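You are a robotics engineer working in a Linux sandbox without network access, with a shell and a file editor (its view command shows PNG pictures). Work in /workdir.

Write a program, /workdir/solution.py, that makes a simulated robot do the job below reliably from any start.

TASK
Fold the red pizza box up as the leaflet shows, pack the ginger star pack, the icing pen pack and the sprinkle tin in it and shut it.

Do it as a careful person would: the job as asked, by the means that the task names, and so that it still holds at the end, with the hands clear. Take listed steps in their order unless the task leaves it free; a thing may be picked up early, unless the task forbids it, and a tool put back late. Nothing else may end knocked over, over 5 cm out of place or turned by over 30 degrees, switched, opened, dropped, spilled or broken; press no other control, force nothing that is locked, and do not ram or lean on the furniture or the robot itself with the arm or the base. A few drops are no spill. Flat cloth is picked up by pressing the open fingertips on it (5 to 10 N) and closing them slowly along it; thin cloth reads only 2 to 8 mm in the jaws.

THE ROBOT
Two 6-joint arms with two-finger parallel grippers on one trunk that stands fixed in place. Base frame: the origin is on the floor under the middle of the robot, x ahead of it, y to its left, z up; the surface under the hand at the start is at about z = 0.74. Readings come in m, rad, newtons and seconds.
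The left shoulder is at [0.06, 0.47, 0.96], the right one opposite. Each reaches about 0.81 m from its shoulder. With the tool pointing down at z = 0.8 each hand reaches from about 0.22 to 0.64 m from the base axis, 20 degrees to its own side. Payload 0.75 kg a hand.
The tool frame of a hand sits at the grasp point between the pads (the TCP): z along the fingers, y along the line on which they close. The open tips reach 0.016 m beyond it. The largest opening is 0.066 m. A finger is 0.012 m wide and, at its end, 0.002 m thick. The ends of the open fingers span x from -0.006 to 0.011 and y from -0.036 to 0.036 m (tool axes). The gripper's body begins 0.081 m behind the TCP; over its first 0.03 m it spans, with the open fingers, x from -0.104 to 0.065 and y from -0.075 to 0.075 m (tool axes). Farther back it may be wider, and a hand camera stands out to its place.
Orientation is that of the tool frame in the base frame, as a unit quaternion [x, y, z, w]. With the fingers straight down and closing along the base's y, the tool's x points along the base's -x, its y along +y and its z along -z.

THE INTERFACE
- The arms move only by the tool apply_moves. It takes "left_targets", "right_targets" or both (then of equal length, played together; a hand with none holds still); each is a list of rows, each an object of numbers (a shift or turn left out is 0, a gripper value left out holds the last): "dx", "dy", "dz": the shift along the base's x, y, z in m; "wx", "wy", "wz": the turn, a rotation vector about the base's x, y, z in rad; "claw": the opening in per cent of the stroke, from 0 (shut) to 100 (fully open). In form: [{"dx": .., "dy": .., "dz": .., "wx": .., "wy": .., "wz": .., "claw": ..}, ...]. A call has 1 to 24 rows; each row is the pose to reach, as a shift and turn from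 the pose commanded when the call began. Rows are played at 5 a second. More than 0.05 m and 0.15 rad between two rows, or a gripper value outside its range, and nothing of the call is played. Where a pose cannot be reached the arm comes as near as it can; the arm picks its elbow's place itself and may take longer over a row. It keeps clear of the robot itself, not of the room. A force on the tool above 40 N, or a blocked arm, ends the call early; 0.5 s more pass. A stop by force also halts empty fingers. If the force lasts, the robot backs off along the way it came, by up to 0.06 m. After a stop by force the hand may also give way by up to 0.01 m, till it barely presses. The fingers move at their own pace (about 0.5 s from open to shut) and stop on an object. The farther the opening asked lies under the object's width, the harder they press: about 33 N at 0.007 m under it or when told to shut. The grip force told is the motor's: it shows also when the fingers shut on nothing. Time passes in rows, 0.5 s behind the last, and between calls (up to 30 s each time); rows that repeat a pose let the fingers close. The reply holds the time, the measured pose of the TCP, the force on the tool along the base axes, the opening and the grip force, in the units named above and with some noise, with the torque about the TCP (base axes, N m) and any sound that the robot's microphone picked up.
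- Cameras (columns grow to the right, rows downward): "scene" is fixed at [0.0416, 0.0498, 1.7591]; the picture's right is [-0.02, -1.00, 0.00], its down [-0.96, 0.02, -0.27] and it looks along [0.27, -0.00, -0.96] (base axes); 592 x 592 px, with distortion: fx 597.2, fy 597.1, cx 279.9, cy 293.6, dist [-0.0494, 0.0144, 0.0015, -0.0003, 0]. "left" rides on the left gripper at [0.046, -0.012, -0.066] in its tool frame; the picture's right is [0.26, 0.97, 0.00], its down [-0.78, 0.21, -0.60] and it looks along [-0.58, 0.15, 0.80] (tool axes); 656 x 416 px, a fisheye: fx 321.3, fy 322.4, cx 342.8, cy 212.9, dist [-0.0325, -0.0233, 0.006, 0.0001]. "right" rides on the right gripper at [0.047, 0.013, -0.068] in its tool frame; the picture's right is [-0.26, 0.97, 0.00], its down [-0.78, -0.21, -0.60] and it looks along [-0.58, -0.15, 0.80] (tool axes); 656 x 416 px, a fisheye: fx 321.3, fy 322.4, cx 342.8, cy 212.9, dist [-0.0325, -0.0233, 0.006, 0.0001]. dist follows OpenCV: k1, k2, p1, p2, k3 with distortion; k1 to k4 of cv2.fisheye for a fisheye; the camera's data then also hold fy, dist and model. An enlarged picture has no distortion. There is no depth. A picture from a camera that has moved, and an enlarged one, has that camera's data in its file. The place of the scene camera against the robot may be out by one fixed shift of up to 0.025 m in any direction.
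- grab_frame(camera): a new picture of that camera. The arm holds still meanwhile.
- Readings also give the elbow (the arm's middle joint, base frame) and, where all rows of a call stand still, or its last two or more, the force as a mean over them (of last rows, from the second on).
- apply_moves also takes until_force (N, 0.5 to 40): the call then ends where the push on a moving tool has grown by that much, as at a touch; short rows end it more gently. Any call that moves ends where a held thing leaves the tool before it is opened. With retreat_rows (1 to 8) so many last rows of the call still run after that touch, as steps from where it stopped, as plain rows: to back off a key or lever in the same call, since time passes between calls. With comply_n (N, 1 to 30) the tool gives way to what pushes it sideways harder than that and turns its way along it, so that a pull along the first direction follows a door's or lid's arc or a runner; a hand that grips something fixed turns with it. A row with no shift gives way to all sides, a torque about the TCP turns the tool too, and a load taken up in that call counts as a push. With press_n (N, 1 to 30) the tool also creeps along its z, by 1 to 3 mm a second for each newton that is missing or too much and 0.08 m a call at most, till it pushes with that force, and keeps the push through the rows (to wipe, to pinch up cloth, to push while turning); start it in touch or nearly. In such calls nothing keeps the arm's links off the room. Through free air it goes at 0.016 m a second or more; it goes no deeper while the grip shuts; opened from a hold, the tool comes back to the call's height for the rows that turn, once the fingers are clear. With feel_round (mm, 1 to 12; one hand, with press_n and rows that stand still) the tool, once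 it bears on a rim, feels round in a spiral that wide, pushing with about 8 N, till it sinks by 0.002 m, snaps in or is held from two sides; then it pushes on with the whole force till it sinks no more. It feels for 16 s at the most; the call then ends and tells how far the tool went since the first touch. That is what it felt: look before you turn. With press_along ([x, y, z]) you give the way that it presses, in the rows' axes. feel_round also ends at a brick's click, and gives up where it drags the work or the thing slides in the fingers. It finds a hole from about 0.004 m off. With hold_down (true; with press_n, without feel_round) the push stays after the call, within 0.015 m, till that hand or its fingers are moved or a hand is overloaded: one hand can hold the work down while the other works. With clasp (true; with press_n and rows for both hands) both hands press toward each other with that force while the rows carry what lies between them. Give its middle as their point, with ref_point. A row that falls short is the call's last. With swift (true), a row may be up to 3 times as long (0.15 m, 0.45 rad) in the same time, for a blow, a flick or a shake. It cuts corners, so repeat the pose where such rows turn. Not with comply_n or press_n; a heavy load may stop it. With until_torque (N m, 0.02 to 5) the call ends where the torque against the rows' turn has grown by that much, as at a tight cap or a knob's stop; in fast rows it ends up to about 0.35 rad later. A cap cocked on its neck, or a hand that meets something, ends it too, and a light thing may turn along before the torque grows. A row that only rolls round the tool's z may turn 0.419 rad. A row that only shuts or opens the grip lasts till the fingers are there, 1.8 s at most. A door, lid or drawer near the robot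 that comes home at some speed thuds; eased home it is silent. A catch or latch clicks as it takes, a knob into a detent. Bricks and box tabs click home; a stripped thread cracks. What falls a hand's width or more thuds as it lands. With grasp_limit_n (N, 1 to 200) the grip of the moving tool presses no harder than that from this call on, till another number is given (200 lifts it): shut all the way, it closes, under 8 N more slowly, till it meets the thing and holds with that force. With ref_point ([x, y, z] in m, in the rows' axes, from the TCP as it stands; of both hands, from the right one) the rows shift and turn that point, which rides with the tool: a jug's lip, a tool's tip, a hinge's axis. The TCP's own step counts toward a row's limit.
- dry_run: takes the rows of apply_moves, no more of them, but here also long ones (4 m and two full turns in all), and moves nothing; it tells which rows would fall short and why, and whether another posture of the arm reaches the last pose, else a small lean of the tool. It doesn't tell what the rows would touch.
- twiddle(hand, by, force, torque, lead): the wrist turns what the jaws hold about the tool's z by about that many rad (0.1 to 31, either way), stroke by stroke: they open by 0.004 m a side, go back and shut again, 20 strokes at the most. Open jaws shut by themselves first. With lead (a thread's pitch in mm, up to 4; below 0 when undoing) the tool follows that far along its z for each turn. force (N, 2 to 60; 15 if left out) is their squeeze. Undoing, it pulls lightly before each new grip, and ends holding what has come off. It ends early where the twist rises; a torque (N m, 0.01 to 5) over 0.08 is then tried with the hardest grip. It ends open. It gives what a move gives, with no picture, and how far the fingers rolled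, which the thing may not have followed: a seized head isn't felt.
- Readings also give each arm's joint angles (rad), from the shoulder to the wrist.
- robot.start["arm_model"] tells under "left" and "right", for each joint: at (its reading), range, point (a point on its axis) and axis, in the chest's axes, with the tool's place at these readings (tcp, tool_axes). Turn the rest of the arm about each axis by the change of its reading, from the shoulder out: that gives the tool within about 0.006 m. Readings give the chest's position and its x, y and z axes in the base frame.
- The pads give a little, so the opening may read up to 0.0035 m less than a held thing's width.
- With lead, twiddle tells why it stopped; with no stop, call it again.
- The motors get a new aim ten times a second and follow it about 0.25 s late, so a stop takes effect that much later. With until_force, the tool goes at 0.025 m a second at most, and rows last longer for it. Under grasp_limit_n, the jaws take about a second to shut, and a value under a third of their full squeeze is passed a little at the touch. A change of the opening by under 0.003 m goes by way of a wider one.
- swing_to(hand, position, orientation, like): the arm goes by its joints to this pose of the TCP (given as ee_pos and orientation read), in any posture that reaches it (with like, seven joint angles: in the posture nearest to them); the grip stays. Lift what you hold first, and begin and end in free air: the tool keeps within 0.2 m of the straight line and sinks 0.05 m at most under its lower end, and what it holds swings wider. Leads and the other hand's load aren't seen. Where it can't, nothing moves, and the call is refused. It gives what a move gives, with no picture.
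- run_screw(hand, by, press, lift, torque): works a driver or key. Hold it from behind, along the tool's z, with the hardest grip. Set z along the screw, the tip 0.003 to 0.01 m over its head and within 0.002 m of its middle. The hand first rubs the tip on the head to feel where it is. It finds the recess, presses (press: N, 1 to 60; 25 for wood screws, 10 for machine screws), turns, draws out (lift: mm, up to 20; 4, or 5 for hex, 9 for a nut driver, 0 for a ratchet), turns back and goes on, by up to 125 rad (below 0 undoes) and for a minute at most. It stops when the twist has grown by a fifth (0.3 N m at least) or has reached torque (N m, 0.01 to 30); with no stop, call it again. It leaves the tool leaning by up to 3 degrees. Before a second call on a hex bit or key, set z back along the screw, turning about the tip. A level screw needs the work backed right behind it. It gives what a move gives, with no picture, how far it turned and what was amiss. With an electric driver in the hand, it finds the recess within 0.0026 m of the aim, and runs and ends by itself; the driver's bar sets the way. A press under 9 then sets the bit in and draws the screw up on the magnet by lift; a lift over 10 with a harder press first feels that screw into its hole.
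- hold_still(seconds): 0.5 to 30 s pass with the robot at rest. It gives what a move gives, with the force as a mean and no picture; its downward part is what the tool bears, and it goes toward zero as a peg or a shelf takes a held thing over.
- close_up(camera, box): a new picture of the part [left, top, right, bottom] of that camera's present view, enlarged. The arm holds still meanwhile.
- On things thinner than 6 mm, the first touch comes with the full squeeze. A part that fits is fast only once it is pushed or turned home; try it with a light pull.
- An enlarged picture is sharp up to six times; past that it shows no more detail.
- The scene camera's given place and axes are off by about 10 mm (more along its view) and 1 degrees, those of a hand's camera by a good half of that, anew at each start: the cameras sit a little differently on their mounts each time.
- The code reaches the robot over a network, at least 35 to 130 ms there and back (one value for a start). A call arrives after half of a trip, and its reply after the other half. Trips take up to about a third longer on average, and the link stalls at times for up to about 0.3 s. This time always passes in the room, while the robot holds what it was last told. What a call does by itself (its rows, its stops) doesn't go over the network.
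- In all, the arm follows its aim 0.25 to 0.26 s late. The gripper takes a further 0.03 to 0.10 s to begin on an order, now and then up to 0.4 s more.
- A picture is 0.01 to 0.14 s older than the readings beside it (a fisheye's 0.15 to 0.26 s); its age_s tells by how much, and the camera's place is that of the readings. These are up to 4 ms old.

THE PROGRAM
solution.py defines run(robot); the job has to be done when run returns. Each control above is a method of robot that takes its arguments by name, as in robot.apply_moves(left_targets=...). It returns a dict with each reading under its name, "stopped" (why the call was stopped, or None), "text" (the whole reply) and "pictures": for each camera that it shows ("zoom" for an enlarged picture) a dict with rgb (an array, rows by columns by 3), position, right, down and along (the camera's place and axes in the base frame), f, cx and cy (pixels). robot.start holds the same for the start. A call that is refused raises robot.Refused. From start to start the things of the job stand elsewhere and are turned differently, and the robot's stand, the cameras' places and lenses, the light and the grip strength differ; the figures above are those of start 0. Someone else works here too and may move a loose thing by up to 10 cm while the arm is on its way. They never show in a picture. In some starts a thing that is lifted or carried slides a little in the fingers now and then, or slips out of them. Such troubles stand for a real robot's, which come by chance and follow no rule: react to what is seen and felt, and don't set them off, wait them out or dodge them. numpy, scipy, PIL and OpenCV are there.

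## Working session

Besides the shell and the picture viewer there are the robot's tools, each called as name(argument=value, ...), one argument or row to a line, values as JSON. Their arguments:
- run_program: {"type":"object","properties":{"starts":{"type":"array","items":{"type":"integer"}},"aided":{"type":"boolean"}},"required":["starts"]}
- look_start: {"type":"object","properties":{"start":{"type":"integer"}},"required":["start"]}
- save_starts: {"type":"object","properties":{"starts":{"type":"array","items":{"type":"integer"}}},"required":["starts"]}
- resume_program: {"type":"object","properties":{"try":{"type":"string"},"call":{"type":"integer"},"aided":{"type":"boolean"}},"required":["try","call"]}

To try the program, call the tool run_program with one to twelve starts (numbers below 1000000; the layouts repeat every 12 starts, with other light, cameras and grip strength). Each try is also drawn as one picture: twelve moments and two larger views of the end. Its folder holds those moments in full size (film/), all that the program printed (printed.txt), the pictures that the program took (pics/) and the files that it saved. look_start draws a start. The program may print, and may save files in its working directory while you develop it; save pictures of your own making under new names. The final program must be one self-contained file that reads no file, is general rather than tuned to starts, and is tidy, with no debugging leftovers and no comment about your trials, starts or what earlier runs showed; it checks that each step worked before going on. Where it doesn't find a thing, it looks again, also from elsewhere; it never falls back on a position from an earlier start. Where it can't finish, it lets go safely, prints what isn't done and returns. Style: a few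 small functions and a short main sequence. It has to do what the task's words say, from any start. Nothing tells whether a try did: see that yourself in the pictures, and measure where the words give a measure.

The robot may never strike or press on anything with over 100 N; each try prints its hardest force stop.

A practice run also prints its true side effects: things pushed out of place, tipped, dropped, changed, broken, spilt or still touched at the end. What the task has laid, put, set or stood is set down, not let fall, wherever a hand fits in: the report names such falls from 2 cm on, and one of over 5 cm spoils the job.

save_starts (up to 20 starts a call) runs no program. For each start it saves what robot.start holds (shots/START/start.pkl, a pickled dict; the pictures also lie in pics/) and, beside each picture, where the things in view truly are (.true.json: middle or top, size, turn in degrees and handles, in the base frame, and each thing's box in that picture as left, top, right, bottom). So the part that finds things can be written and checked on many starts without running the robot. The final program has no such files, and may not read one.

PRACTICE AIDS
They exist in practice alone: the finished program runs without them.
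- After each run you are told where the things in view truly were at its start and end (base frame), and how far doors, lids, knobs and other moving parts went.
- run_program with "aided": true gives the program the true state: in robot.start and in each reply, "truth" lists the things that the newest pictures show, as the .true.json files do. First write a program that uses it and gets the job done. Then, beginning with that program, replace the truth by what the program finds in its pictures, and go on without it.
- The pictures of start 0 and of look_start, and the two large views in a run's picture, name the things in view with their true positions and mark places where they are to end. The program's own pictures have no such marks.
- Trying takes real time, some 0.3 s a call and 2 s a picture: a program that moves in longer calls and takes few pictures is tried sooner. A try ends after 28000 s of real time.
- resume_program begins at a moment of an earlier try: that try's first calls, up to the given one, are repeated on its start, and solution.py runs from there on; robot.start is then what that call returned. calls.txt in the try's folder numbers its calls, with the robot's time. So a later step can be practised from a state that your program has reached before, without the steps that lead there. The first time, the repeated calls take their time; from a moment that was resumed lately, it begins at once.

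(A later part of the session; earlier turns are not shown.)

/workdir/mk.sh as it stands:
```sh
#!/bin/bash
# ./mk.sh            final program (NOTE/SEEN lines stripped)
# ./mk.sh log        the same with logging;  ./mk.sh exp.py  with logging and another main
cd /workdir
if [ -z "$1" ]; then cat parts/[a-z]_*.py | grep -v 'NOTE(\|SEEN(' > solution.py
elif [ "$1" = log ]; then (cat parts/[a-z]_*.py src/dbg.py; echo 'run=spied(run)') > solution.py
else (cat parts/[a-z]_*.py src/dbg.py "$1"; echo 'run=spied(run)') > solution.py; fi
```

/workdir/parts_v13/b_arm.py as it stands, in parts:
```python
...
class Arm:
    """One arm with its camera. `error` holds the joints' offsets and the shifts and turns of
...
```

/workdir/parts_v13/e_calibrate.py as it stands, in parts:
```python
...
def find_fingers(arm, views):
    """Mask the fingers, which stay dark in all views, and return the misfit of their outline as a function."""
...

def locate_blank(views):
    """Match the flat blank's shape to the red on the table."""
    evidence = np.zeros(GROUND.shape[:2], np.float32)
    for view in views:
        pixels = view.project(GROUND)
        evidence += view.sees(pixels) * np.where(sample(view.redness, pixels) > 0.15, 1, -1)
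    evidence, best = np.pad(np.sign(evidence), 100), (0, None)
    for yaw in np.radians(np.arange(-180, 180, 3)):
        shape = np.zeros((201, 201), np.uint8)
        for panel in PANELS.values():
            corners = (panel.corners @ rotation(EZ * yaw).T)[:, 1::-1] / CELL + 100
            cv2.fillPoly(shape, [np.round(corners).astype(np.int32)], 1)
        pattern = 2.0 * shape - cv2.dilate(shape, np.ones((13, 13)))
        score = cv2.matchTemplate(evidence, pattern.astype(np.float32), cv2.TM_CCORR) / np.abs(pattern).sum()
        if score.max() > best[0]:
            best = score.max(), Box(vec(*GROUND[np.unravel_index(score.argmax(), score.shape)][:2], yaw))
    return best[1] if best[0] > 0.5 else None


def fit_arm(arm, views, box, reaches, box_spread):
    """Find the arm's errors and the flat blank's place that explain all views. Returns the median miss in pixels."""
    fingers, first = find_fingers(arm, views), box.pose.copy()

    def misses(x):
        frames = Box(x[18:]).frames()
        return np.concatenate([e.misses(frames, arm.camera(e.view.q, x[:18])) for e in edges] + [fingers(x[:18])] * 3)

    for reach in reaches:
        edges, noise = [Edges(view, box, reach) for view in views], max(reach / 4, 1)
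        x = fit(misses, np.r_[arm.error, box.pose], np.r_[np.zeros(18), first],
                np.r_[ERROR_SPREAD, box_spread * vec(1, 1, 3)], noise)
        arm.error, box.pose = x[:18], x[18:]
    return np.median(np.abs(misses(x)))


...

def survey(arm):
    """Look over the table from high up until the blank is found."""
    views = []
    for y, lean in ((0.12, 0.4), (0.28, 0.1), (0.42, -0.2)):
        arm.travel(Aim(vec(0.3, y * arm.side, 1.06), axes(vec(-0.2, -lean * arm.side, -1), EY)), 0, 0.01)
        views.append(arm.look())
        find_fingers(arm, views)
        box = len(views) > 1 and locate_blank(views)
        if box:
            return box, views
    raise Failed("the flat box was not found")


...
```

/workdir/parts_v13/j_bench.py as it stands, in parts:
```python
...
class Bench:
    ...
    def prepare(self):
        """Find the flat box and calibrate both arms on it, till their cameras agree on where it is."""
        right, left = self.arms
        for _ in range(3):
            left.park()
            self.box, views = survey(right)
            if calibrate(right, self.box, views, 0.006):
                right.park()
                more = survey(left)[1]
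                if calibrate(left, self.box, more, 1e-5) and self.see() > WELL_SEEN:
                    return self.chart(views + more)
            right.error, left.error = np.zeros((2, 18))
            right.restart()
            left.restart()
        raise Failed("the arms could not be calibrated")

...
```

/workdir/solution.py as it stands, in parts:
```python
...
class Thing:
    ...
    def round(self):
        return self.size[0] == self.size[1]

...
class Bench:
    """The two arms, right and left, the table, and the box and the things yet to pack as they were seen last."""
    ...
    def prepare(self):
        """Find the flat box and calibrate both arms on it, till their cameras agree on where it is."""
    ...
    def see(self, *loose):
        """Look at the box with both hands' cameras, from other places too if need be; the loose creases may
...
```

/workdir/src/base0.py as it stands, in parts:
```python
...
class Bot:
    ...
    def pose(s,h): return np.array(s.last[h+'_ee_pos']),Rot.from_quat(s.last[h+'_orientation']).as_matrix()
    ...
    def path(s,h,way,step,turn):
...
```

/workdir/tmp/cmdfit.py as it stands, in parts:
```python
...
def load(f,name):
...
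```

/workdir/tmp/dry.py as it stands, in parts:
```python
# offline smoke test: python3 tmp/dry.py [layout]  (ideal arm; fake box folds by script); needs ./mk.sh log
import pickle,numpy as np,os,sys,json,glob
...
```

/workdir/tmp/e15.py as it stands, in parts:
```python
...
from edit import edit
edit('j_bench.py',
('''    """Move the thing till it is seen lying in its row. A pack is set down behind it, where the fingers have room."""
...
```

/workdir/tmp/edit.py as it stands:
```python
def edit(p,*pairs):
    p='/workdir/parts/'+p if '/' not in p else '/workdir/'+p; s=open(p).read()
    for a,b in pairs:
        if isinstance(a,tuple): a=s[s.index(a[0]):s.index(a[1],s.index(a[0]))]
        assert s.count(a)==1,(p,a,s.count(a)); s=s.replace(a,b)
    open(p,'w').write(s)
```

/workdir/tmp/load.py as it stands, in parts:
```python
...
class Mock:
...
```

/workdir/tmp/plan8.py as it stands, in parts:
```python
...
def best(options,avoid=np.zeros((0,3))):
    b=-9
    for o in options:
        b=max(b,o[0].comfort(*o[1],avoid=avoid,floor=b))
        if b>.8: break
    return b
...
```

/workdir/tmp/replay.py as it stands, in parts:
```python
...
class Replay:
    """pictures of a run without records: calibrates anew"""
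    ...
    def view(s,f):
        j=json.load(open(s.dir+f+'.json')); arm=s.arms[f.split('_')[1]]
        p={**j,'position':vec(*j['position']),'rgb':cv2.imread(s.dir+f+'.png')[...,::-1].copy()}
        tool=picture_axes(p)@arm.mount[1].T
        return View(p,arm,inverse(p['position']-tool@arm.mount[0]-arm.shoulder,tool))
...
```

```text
truly, at the start (base frame, m): red pizza box middle [0.419, 0.004, 0.741], turned -177.0 degrees; ginger star pack middle [0.592, 0.305, 0.753], turned -8.0 degrees; red pizza box inside top [0.419, 0.002, 0.743], turned -177.0 degrees; icing pen pack middle [0.437, 0.298, 0.75], turned -64.0 degrees; sprinkle tin middle [0.333, 0.263, 0.753], turned -107.0 degrees; red pizza box right side middle [0.311, -0.002, 0.741], turned to -0.0 degrees (shut 90.0, open 0.0); red pizza box right back ear middle [0.317, -0.115, 0.741], turned to 0.0 degrees (shut 90.0, open 0.0); red pizza box right front ear middle [0.305, 0.11, 0.741], turned to -0.0 degrees (shut 90.0, open 0.0); red pizza box back wall middle [0.425, -0.109, 0.741], turned to -0.0 degrees (shut 90.0, open 0.0); red pizza box front wall middle [0.412, 0.117, 0.741], turned to -0.0 degrees (shut 90.0, open 0.0); red pizza box wall top middle [0.411, 0.147, 0.741], turned to -0.0 degrees (shut 90.0, open 0.0); red pizza box left side middle [0.527, 0.01, 0.741], turned to -0.0 degrees (shut 90.0, open 0.0); red pizza box inner wall middle [0.409, 0.176, 0.741], turned to -0.0 degrees (shut 90.0, open 0.0); red pizza box left back ear middle [0.533, -0.103, 0.741], turned to 0.0 degrees (shut 90.0, open 0.0); red pizza box left front ear middle [0.52, 0.122, 0.741], turned to -0.0 degrees (shut 90.0, open 0.0); red pizza box right lid wing middle [0.334, -0.226, 0.741], turned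 to 0.0 degrees (shut 90.0, open 0.0)
truly, at the end (base frame, m): red pizza box middle [0.397, 0.068, 0.741], turned -179.0 degrees; red pizza box inside top [0.397, 0.066, 0.743], turned -179.0 degrees; red pizza box wall top middle [0.395, 0.151, 0.795], turned to 90.3 degrees (shut 90.0, open 0.0); red pizza box front wall middle [0.395, 0.155, 0.768], turned to 89.5 degrees (shut 90.0, open 0.0); red pizza box lid flap middle [0.395, 0.143, 0.777], turned to 88.6 degrees (shut 90.0, open 0.0); red pizza box right lid wing middle [0.322, 0.063, 0.776], turned to 95.1 degrees (shut 90.0, open 0.0); red pizza box right side middle [0.315, 0.066, 0.768], turned to 90.0 degrees (shut 90.0, open 0.0); red pizza box lid middle [0.397, 0.061, 0.796], turned to 90.9 degrees (shut 90.0, open 0.0); red pizza box left side middle [0.479, 0.07, 0.768], turned to 89.5 degrees (shut 90.0, open 0.0); red pizza box right back ear middle [0.346, -0.016, 0.768], turned to 91.3 degrees (shut 90.0, open 0.0)
truly, parts that move: red pizza box right side turns from 90 (shut) to 0 (open) degrees: -0 at the start, -0 to 154.5 on the way, 90 at the end; red pizza box right back ear turns from 90 (shut) to 0 (open) degrees: 0 at the start, -52.4 to 163.5 on the way, 91.3 at the end; red pizza box right front ear turns from 90 (shut) to 0 (open) degrees: -0 at the start, -52.1 to 163.5 on the way, 89.6 at the end; red pizza box back wall turns from 90 (shut) to 0 (open) degrees: -0 at the start, -0.5 to 90.5 on the way, 87.7 at the end; red pizza box front wall turns from 90 (shut) to 0 (open) degrees: -0 at the start, -0.1 to 90.5 on the way, 89.5 at the end; red pizza box wall top turns from 90 (shut) to 0 (open) degrees: -0 at the start, -0.2 to 97 on the way, 90.3 at the end; red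 pizza box left side turns from 90 (shut) to 0 (open) degrees: -0 at the start, -0 to 153.1 on the way, 89.5 at the end; red pizza box inner wall turns from 90 (shut) to 0 (open) degrees: -0 at the start, -0.2 to 103.3 on the way, 88.9 at the end
The box is folded, packed and shut.

start 154: the program ran to its end; ended at 2331 s after 1051 calls; force stops 0; side effects: none; picture: runs/061_start154/film.png
truly, at the start (base frame, m): red pizza box middle [0.398, -0.049, 0.741], turned -174.0 degrees; ginger star pack middle [0.539, 0.25, 0.753], turned 175.0 degrees; red pizza box inside top [0.398, -0.05, 0.743], turned -174.0 degrees; icing pen pack middle [0.408, 0.267, 0.75], turned -91.0 degrees; sprinkle tin middle [0.32, 0.227, 0.753], turned 15.0 degrees; red pizza box right side middle [0.291, -0.06, 0.741], turned to -0.0 degrees (shut 90.0, open 0.0); red pizza box back wall middle [0.41, -0.161, 0.741], turned to -0.0 degrees (shut 90.0, open 0.0); red pizza box right back ear middle [0.302, -0.172, 0.741], turned to 0.0 degrees (shut 90.0, open 0.0); red pizza box front wall middle [0.387, 0.064, 0.741], turned to -0.0 degrees (shut 90.0, open 0.0); red pizza box right front ear middle [0.279, 0.052, 0.741], turned to -0.0 degrees (shut 90.0, open 0.0); red pizza box left side middle [0.506, -0.038, 0.741], turned to -0.0 degrees (shut 90.0, open 0.0); red pizza box wall top middle [0.384, 0.094, 0.741], turned to -0.0 degrees (shut 90.0, open 0.0); red pizza box inner wall middle [0.381, 0.123, 0.741], turned to -0.0 degrees (shut 90.0, open 0.0); red pizza box left back ear middle [0.517, -0.15, 0.741], turned to 0.0 degrees (shut 90.0, open 0.0); red pizza box left front ear middle [0.494, 0.074, 0.741], turned to -0.0 degrees (shut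 90.0, open 0.0); red pizza box lid middle [0.421, -0.269, 0.741], turned to 0.0 degrees (shut 90.0, open 0.0)
truly, at the end (base frame, m): red pizza box middle [0.397, 0.083, 0.741], turned -179.0 degrees; red pizza box inside top [0.397, 0.081, 0.743], turned -179.0 degrees; red pizza box wall top middle [0.395, 0.166, 0.794], turned to 90.8 degrees (shut 90.0, open 0.0); red pizza box front wall middle [0.395, 0.169, 0.768], turned to 89.5 degrees (shut 90.0, open 0.0); red pizza box lid flap middle [0.395, 0.158, 0.774], turned to 87.9 degrees (shut 90.0, open 0.0); red pizza box right lid wing middle [0.323, 0.077, 0.775], turned to 96.7 degrees (shut 90.0, open 0.0); red pizza box right side middle [0.316, 0.081, 0.768], turned to 90.0 degrees (shut 90.0, open 0.0); red pizza box lid middle [0.397, 0.076, 0.795], turned to 91.8 degrees (shut 90.0, open 0.0); red pizza box left side middle [0.479, 0.085, 0.768], turned to 89.5 degrees (shut 90.0, open 0.0)
truly, parts that move: red pizza box right side turns from 90 (shut) to 0 (open) degrees: -0 at the start, -0 to 155 on the way, 90 at the end; red pizza box back wall turns from 90 (shut) to 0 (open) degrees: -0 at the start, -0.6 to 90.5 on the way, 87.7 at the end; red pizza box right back ear turns from 90 (shut) to 0 (open) degrees: 0 at the start, -54.4 to 164.1 on the way, 90.7 at the end; red pizza box front wall turns from 90 (shut) to 0 (open) degrees: -0 at the start, -0.1 to 90.5 on the way, 89.5 at the end; red pizza box right front ear turns from 90 (shut) to 0 (open) degrees: -0 at the start, -54.1 to 164.1 on the way, 89.6 at the end; red pizza box left side turns from 90 (shut) to 0 (open) degrees: -0 at the start, -0 to 152.4 on the way, 89.5 at the end; red pizza box wall top turns from 90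 (shut) to 0 (open) degrees: -0 at the start, -0.2 to 97.4 on the way, 90.8 at the end; red pizza box inner wall turns from 90 (shut) to 0 (open) degrees: -0 at the start, -0.1 to 110.3 on the way, 88.4 at the end
The box is folded, packed and shut.

start 155: the program ran to its end; ended at 2475 s after 1170 calls; force stops 2, the hardest at 40 N; side effects: none; picture: runs/061_start155/film.png
truly, at the start (base frame, m): red pizza box middle [0.365, -0.057, 0.741], turned -143.0 degrees; ginger star pack middle [0.558, 0.252, 0.753], turned -143.0 degrees; red pizza box inside top [0.366, -0.058, 0.743], turned -143.0 degrees; icing pen pack middle [0.358, 0.274, 0.75], turned -69.0 degrees; sprinkle tin middle [0.265, 0.28, 0.753], turned -70.0 degrees; red pizza box right side middle [0.278, -0.122, 0.741], turned to -0.0 degrees (shut 90.0, open 0.0); red pizza box front wall middle [0.296, 0.033, 0.741], turned to -0.0 degrees (shut 90.0, open 0.0); red pizza box back wall middle [0.433, -0.147, 0.741], turned to -0.0 degrees (shut 90.0, open 0.0); red pizza box left side middle [0.451, 0.008, 0.741], turned to -0.0 degrees (shut 90.0, open 0.0); red pizza box wall top middle [0.278, 0.057, 0.741], turned to -0.0 degrees (shut 90.0, open 0.0); red pizza box right front ear middle [0.211, -0.032, 0.741], turned to -0.0 degrees (shut 90.0, open 0.0); red pizza box right back ear middle [0.346, -0.212, 0.741], turned to 0.0 degrees (shut 90.0, open 0.0); red pizza box left front ear middle [0.383, 0.098, 0.741], turned to -0.0 degrees (shut 90.0, open 0.0); red pizza box inner wall middle [0.261, 0.081, 0.741], turned to -0.0 degrees (shut 90.0, open 0.0); red pizza box left back ear middle [0.519, -0.082, 0.741], turned to 0.0 degrees (shut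 90.0, open 0.0); red pizza box lid middle [0.498, -0.234, 0.741], turned to 0.0 degrees (shut 90.0, open 0.0)
truly, at the end (base frame, m): red pizza box middle [0.396, 0.078, 0.741], turned -179.0 degrees; red pizza box inside top [0.396, 0.076, 0.743], turned -179.0 degrees; red pizza box wall top middle [0.394, 0.162, 0.795], turned to 89.3 degrees (shut 90.0, open 0.0); red pizza box front wall middle [0.394, 0.165, 0.768], turned to 89.5 degrees (shut 90.0, open 0.0); red pizza box lid flap middle [0.395, 0.153, 0.772], turned to 87.4 degrees (shut 90.0, open 0.0); red pizza box right lid wing middle [0.321, 0.073, 0.774], turned to 94.9 degrees (shut 90.0, open 0.0); red pizza box right side middle [0.315, 0.076, 0.768], turned to 89.8 degrees (shut 90.0, open 0.0); red pizza box lid middle [0.396, 0.071, 0.794], turned to 92.4 degrees (shut 90.0, open 0.0); red pizza box left side middle [0.478, 0.08, 0.768], turned to 90.6 degrees (shut 90.0, open 0.0)
truly, parts that move: red pizza box right side turns from 90 (shut) to 0 (open) degrees: -0 at the start, -0 to 151.2 on the way, 89.8 at the end; red pizza box front wall turns from 90 (shut) to 0 (open) degrees: -0 at the start, -0.1 to 90.5 on the way, 89.5 at the end; red pizza box back wall turns from 90 (shut) to 0 (open) degrees: -0 at the start, -0.5 to 90.5 on the way, 87.7 at the end; red pizza box left side turns from 90 (shut) to 0 (open) degrees: -0 at the start, -0 to 160.2 on the way, 90.6 at the end; red pizza box wall top turns from 90 (shut) to 0 (open) degrees: -0 at the start, -0.2 to 95.9 on the way, 89.3 at the end; red pizza box right front ear turns from 90 (shut) to 0 (open) degrees: -0 at the start, -39.9 to 164.7 on the way, 89.6 at the end; red pizza box right back ear turns from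 90 (shut) to 0 (open) degrees: 0 at the start, -40.3 to 165.4 on the way, 90.9 at the end; red pizza box left front ear turns from 90 (shut) to 0 (open) degrees: -0 at the start, -70.2 to 165.4 on the way, 89.6 at the end
The box is folded, packed and shut.
```

```bash
cd /workdir; ls runs/061_start152/pics/*.png | xargs -n1 basename | tr '\n' ' '; cat tmp/replay.py; python3 mont.py tmp/m152.png 3 520 $(ls runs/061_start152/pics/*_left.png | tail -3) $(ls runs/061_start152/pics/*_right.png | head -3); sed -n 1,75p parts/d_see.py
```

```text
000_left.png 000_right.png 000_scene.png 006_right.png 010_right.png 014_right.png 017_right.png 021_right.png 024_right.png 028_right.png 032_right.png 037_right.png 041_right.png 044_right.png 048_right.png 053_right.png 060_left.png 063_left.png 067_left.png exec(open('/workdir/tmp/load.py').read())
import json
class Replay:
    """pictures of a run without records: calibrates anew"""
    def __init__(s,folder):
        s.dir=f'/workdir/runs/{folder}/pics/'; st=pickle.load(open('/workdir/shots/10/start.pkl','rb'))
        s.files=sorted((os.path.basename(f)[:-4] for f in glob.glob(s.dir+'*.png') if '/000_' not in f),key=lambda f:int(f.split('_')[0]))
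        s.arms={n:Arm(Mock(st),n) for n in('right','left')}
        k=next(i for i,f in enumerate(s.files) if 'left' in f); k2=next(i for i,f in enumerate(s.files) if 'right' in f and i>k)
        R=[s.view(f) for f in s.files[:k]]; L=[s.view(f) for f in s.files[k:k2]]
        find_fingers(s.arms['right'],R[:2]); s.box=locate_blank(R[:2]); fit_arm(s.arms['right'],R[:2],s.box,(40,25,12,6),.024); a=fit_arm(s.arms['right'],R,s.box,(25,12,6,3,3),.006)
        fit_arm(s.arms['left'],L[:2],s.box,(40,25,12,6),4e-5); b=fit_arm(s.arms['left'],L,s.box,(25,12,6,3,3),1e-5); s.miss=a,b
    def view(s,f):
        j=json.load(open(s.dir+f+'.json')); arm=s.arms[f.split('_')[1]]
        p={**j,'position':vec(*j['position']),'rgb':cv2.imread(s.dir+f+'.png')[...,::-1].copy()}
        tool=picture_axes(p)@arm.mount[1].T
        return View(p,arm,inverse(p['position']-tool@arm.mount[0]-arm.shoulder,tool))
FOLDED={**{k:90 for k in SIDES+EARS+WINGS},'front':89.5,'top':88,'inner':92,'flap':68}


# ---------------------------------------------------------------- seeing

def picture_axes(picture):
    left, _, right = np.linalg.svd(np.array([picture["right"], picture["down"], picture["along"]], float).T)
    return left @ right


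def sample(image, pixels):
    flat = pixels.reshape(-1, 1, 2).astype(np.float32)
    parts = [cv2.remap(image, flat[i:i + 30000], None, cv2.INTER_LINEAR) for i in range(0, len(flat), 30000)]
    return np.concatenate(parts).reshape(pixels.shape[:-1] + image.shape[2:])


class View:
    """A picture of a hand's fisheye camera and the joint readings at which it was taken."""

    def __init__(self, picture, arm, q):
        self.arm, self.q, self.rgb = arm, q, np.asarray(picture["rgb"])
        self.focal, self.centre = vec(picture["f"], picture["fy"]), vec(picture["cx"], picture["cy"])
        self.lens = np.r_[np.asarray(picture["dist"], float)[3::-1], 1]
        smooth = cv2.GaussianBlur(self.rgb.astype(np.float32), (0, 0), 0.7)
        self.redness = smooth @ vec(1, -2, 1).astype(np.float32) / (smooth.sum(-1) + 20)

    def camera(self):
        return self.arm.camera(self.q)

    def project(self, points, camera=None):
        eye, spin = camera or self.camera()
        local = (points - eye) @ spin
        off = np.hypot(local[..., 0], local[..., 1]) + 1e-9
        angle = np.minimum(np.arctan2(off, local[..., 2]), 1.5)
        return self.centre + self.focal * local[..., :2] * (angle * np.polyval(self.lens, angle ** 2) / off)[..., None]

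    def sees(self, pixels):
        return sample(self.arm.mask, pixels) > 0.99

    def normals(self, points, along, outward, camera=None):
        """Pixels of edge points, their outward normals in the picture, and pixels per metre outward."""
        pixels = self.project(points, camera)
        tangent = self.project(points + along * 1e-4, camera) - pixels + 1e-12
        normals = unit(tangent @ np.array([[0, 1], [-1, 0]]))
        scale = ((self.project(points + outward * 1e-4, camera) - pixels) * normals).sum(1) / 1e-4
        return pixels, normals * np.where(scale < 0, -1, 1)[:, None], np.abs(scale) + 1e-6


def find_steps(image, pixels, normals, reach):
    """Where the image drops most steeply along each normal, and by how much."""
    offsets = np.arange(-reach - 1.5, reach + 1.6, 0.5)
    profile = sample(image, pixels[:, None] + normals[:, None] * offsets[:, None])
    drop = profile[:, :-4] - profile[:, 4:]
    best, each = drop[:, 1:-1].argmax(1) + 1, np.arange(len(pixels))
    before, peak, after = (drop[each, best + k] for k in (-1, 0, 1))
    shift = np.clip((after - before) / (2 * np.maximum(2 * peak - before - after, 1e-6)), -1, 1)
    return pixels + normals * (offsets[best + 2] + shift / 2)[:, None], peak


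class Edges:
    """The rims of the box that a view should show as red against not red, and where it does show them."""

    def __init__(self, view, box, reach):
        self.view, self.pieces = view, []
        frames, eye = box.frames(), view.camera()[0]
        local, owner, points, along, outward = [], [], [], [], []
        for index, (name, panel) in enumerate(PANELS.items()):
            spin, shift = frames[name]
            local.append(panel.rim + EZ * np.sign(spin[:, 2] @ (eye - spin @ panel.rim[0] - shift)) * CARD / 2)
            owner.append(np.full(len(panel.rim), index))
            points.append(local[-1] @ spin.T + shift)
            outward.append(panel.rim_normals @ spin.T)
            along.append(np.cross(outward[-1], spin[:, 2]))
        local, owner, points, along, outward = map(np.concatenate, (local, owner, points, along, outward))
        pixels, normals, scale = view.normals(points, along, outward)
        step = outward * (2 / scale)[:, None]
```

View /workdir/tmp/m152.png

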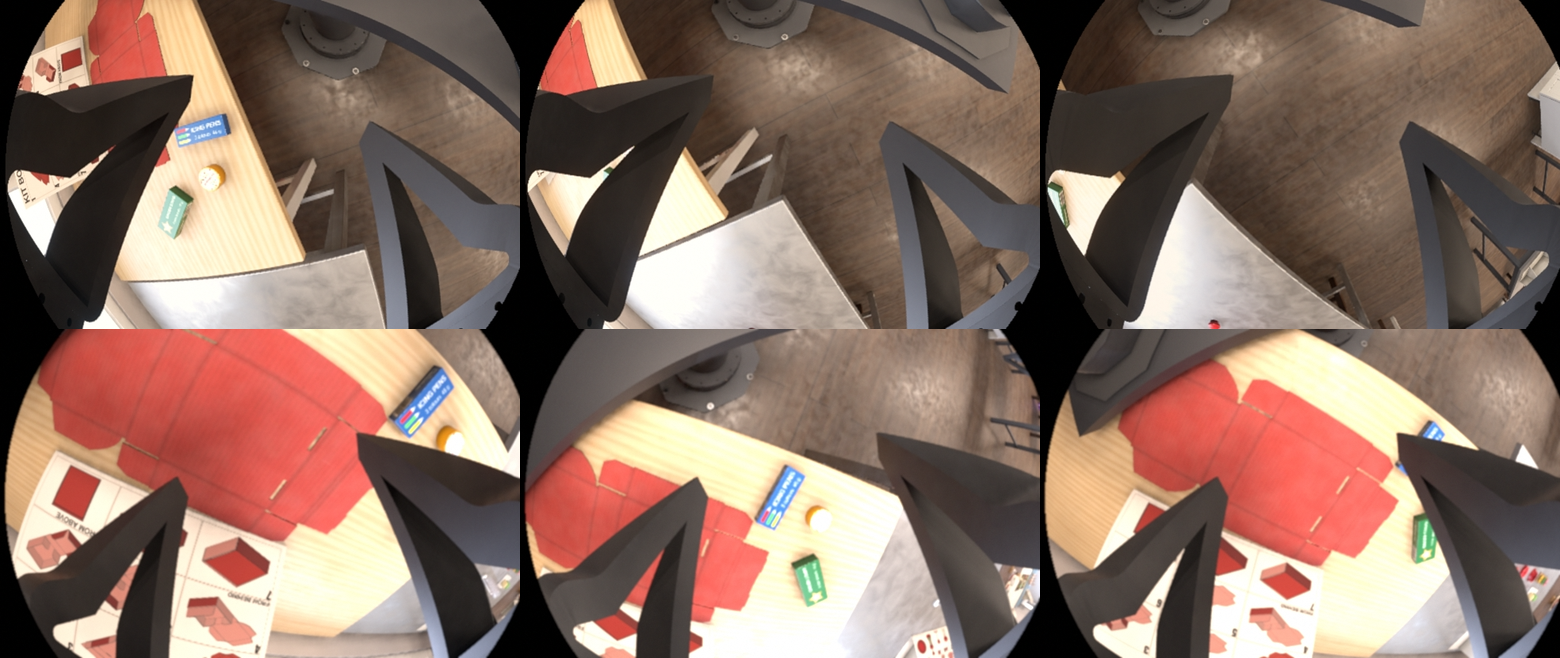

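```bash
cd /workdir; cat > tmp/e16.py <<'EOF'
import sys; sys.path.insert(0,'/workdir/tmp')
from edit import edit
edit('e_calibrate.py',
('''def survey(arm):
    """Look over the table from high up until the blank is found."""
''','''def survey(arm, box=None):
    """Look over the table from high up: twice, and on until the blank is found if its place is not known yet."""
'''),
('''        box = len(views) > 1 and locate_blank(views)
        if box:
''','''        if len(views) > 1 and (box := box or locate_blank(views)):
'''))
edit('j_bench.py',('survey(left)[1]','survey(left, self.box)[1]'))
edit('tmp/dry.py',('def survey(arm):','def survey(arm,box=None):'))
EOF
python3 tmp/e16.py; awk 'length>120' parts/*.py; cat tmp/load.py | head -20
cat > tmp/marg.py <<'EOF'
import sys
exec(open('/workdir/tmp/replay.py').read())
src=open('/workdir/parts/e_calibrate.py').read(); f=src[src.index('def locate_blank'):src.index('def fit_arm')].replace('def locate_blank','def score_blank').replace('return best[1] if best[0] > 0.5 else None','return best[0]'); exec(f)
for folder in sys.argv[1:]:
    s=Replay.__new__(Replay); s.dir=f'/workdir/runs/{folder}/pics/'; st=pickle.load(open('/workdir/shots/10/start.pkl','rb'))
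    s.files=sorted((os.path.basename(f)[:-4] for f in glob.glob(s.dir+'*.png') if '/000_' not in f),key=lambda f:int(f.split('_')[0]))
    s.arms={n:Arm(Mock(st),n) for n in('right','left')}
    k=next(i for i,f in enumerate(s.files) if 'left' in f); k2=next((i for i,f in enumerate(s.files) if 'right' in f and i>k),len(s.files))
    R=[s.view(f) for f in s.files[:2]]; L=[s.view(f) for f in s.files[k:k+2]]
    find_fingers(s.arms['right'],R); find_fingers(s.arms['left'],L)
    print(folder,'views',k,k2-k,'scores %.2f %.2f'%(score_blank(R),score_blank(L)),flush=True)
EOF
ls runs | grep '^0\(59\|60\|61\)_\|058_start\(68\|80\|92\)' | xargs -P 2 -n 20 timeout 200 python3 tmp/marg.py | sort
```

```text
import pickle,glob,sys
exec(''.join(open(f).read() for f in sorted(glob.glob('/workdir/parts/[a-z]_*.py')))+open('/workdir/src/dbg.py').read().replace("open('log.txt','w')","sys.stdout").split('_look=Arm.look')[0])
def NOTE(*a): pass
def SEEN(*a): pass
class Mock:
    def __init__(s,n=10): s.start=pickle.load(open(f'/workdir/shots/{n}/start.pkl','rb')) if not isinstance(n,dict) else n
def restore(path,n=10,name='right'):
    d=pickle.load(open(path,'rb')); m=Mock(n); arm=Arm(m,name); arm.error=d['error']; arm.mask=d['mask']
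    return arm,[View(dict(m.start['pictures'][name],rgb=v['rgb']),arm,v['q']) for v in d['views']],d
class Run:
    """records of a run folder"""
    def __init__(s,folder):
        s.folder=glob.glob(f'/workdir/runs/{folder}')[0]; s.d=d=pickle.load(open(s.folder+'/records.pkl','rb')); s.records=d['records']; m=Mock(d['start']); s.arms={n:Arm(m,n) for n in('right','left')}
        for n,a in s.arms.items(): a.error,a.mask=d['arms'][n][0],d['arms'][n][1].astype(np.float32)
        s.files=sorted((f for f in glob.glob(s.folder+'/pics/*.png') if '/000_' not in f),key=lambda f:int(os.path.basename(f).split('_')[0]))
    def views(s,i): return [View(dict(s.d['start']['pictures'][n],rgb=cv2.imread(s.files[k-1])[...,::-1].copy()),s.arms[n],q) for n,q,k in s.records[i]['views']]
    def show(s,*ids,out='/workdir/tmp/m.png',plain=False):
        ims=[v.rgb[...,::-1] if plain or 'box' not in s.records[i] else draw(v,Box(*s.records[i]['box'])) for i in ids for v in s.views(i)]
        ims+=[ims[0]*0]*(len(ims)%2); cv2.imwrite(out,np.vstack([np.hstack(ims[i:i+2]) for i in range(0,len(ims),2)]))
def calib_views(r):
058_start68 views 13 13 scores 0.72 0.67
058_start80 views 13 13 scores 0.75 0.57
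058_start92 views 13 13 scores 0.75 0.66
059_start120 views 11 12 scores 0.82 0.80
059_start121 views 13 13 scores 0.76 0.78
059_start122 views 13 13 scores 0.81 0.78
059_start123 views 13 13 scores 0.89 0.81
059_start124 views 13 13 scores 0.72 0.60
059_start125 views 13 13 scores 0.95 0.86
059_start126 views 13 13 scores 0.84 0.81
059_start127 views 13 13 scores 0.84 0.80
059_start128 views 13 13 scores 0.74 0.63
059_start129 views 13 13 scores 0.87 0.80
059_start130 views 13 13 scores 0.90 0.83
059_start131 views 13 13 scores 0.87 0.63
060_start132 views 11 12 scores 0.83 0.78
060_start133 views 13 13 scores 0.76 0.73
060_start134 views 13 13 scores 0.90 0.78
060_start135 views 13 13 scores 0.90 0.75
060_start136 views 13 13 scores 0.77 0.66
060_start137 views 13 13 scores 0.88 0.86
060_start138 views 13 13 scores 0.77 0.73
060_start139 views 13 13 scores 0.78 0.80
060_start140 views 13 13 scores 0.75 0.61
060_start141 views 13 13 scores 0.90 0.75
060_start142 views 13 13 scores 0.84 0.86
060_start143 views 13 13 scores 0.87 0.58
061_start144 views 11 12 scores 0.82 0.79
061_start145 views 13 13 scores 0.82 0.80
061_start146 views 13 13 scores 0.86 0.75
061_start147 views 13 13 scores 0.89 0.84
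061_start148 views 13 13 scores 0.77 0.62
061_start149 views 13 13 scores 0.84 0.86
061_start150 views 13 13 scores 0.86 0.81
061_start151 views 13 13 scores 0.84 0.81
061_start152 views 13 3 scores 0.74 0.44
061_start153 views 13 13 scores 0.81 0.79
061_start154 views 13 13 scores 0.86 0.81
061_start155 views 13 13 scores 0.87 0.65
```

```bash
cd /workdir; cat > tmp/exp_cal.py <<'EOF'
_fa=fit_arm
def fit_arm(arm,views,*a):
    m=_fa(arm,views,*a); MISS.append('%s%d:%.2f'%(arm.name[0],len(views),m)); return m
MISS=[]
def run(robot):
    bench=Bench(robot)
    try:
        bench.prepare()
        print('CAL',MISS,'box',bench.box.pose.round(3),'share %.2f'%bench.see(),'table',bench.table.inward.round(2),round(bench.table.edge,3),[None if t.pose is None else t.pose[:2].round(3).tolist() for t in bench.things])
    except Failed as e: print('CAL FAILED',e,MISS)
EOF
./mk.sh tmp/exp_cal.py; python3 -m py_compile solution.py; grep -n 'def spied' -A22 src/dbg.py | cut -c1-200
```

```text
112:def spied(main):
113-    def run(robot):
114-        log('began',time.strftime('%H:%M:%S'))
115-        try: main(Spy(robot))
116-        except Exception: log(traceback.format_exc()[-900:])
117-        log('\nEND t%.0f real%.0f'%(G.t,time.time()-T0),fmt(G.angles),*[true_thing(t) for t in things()])
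118-    return run
```

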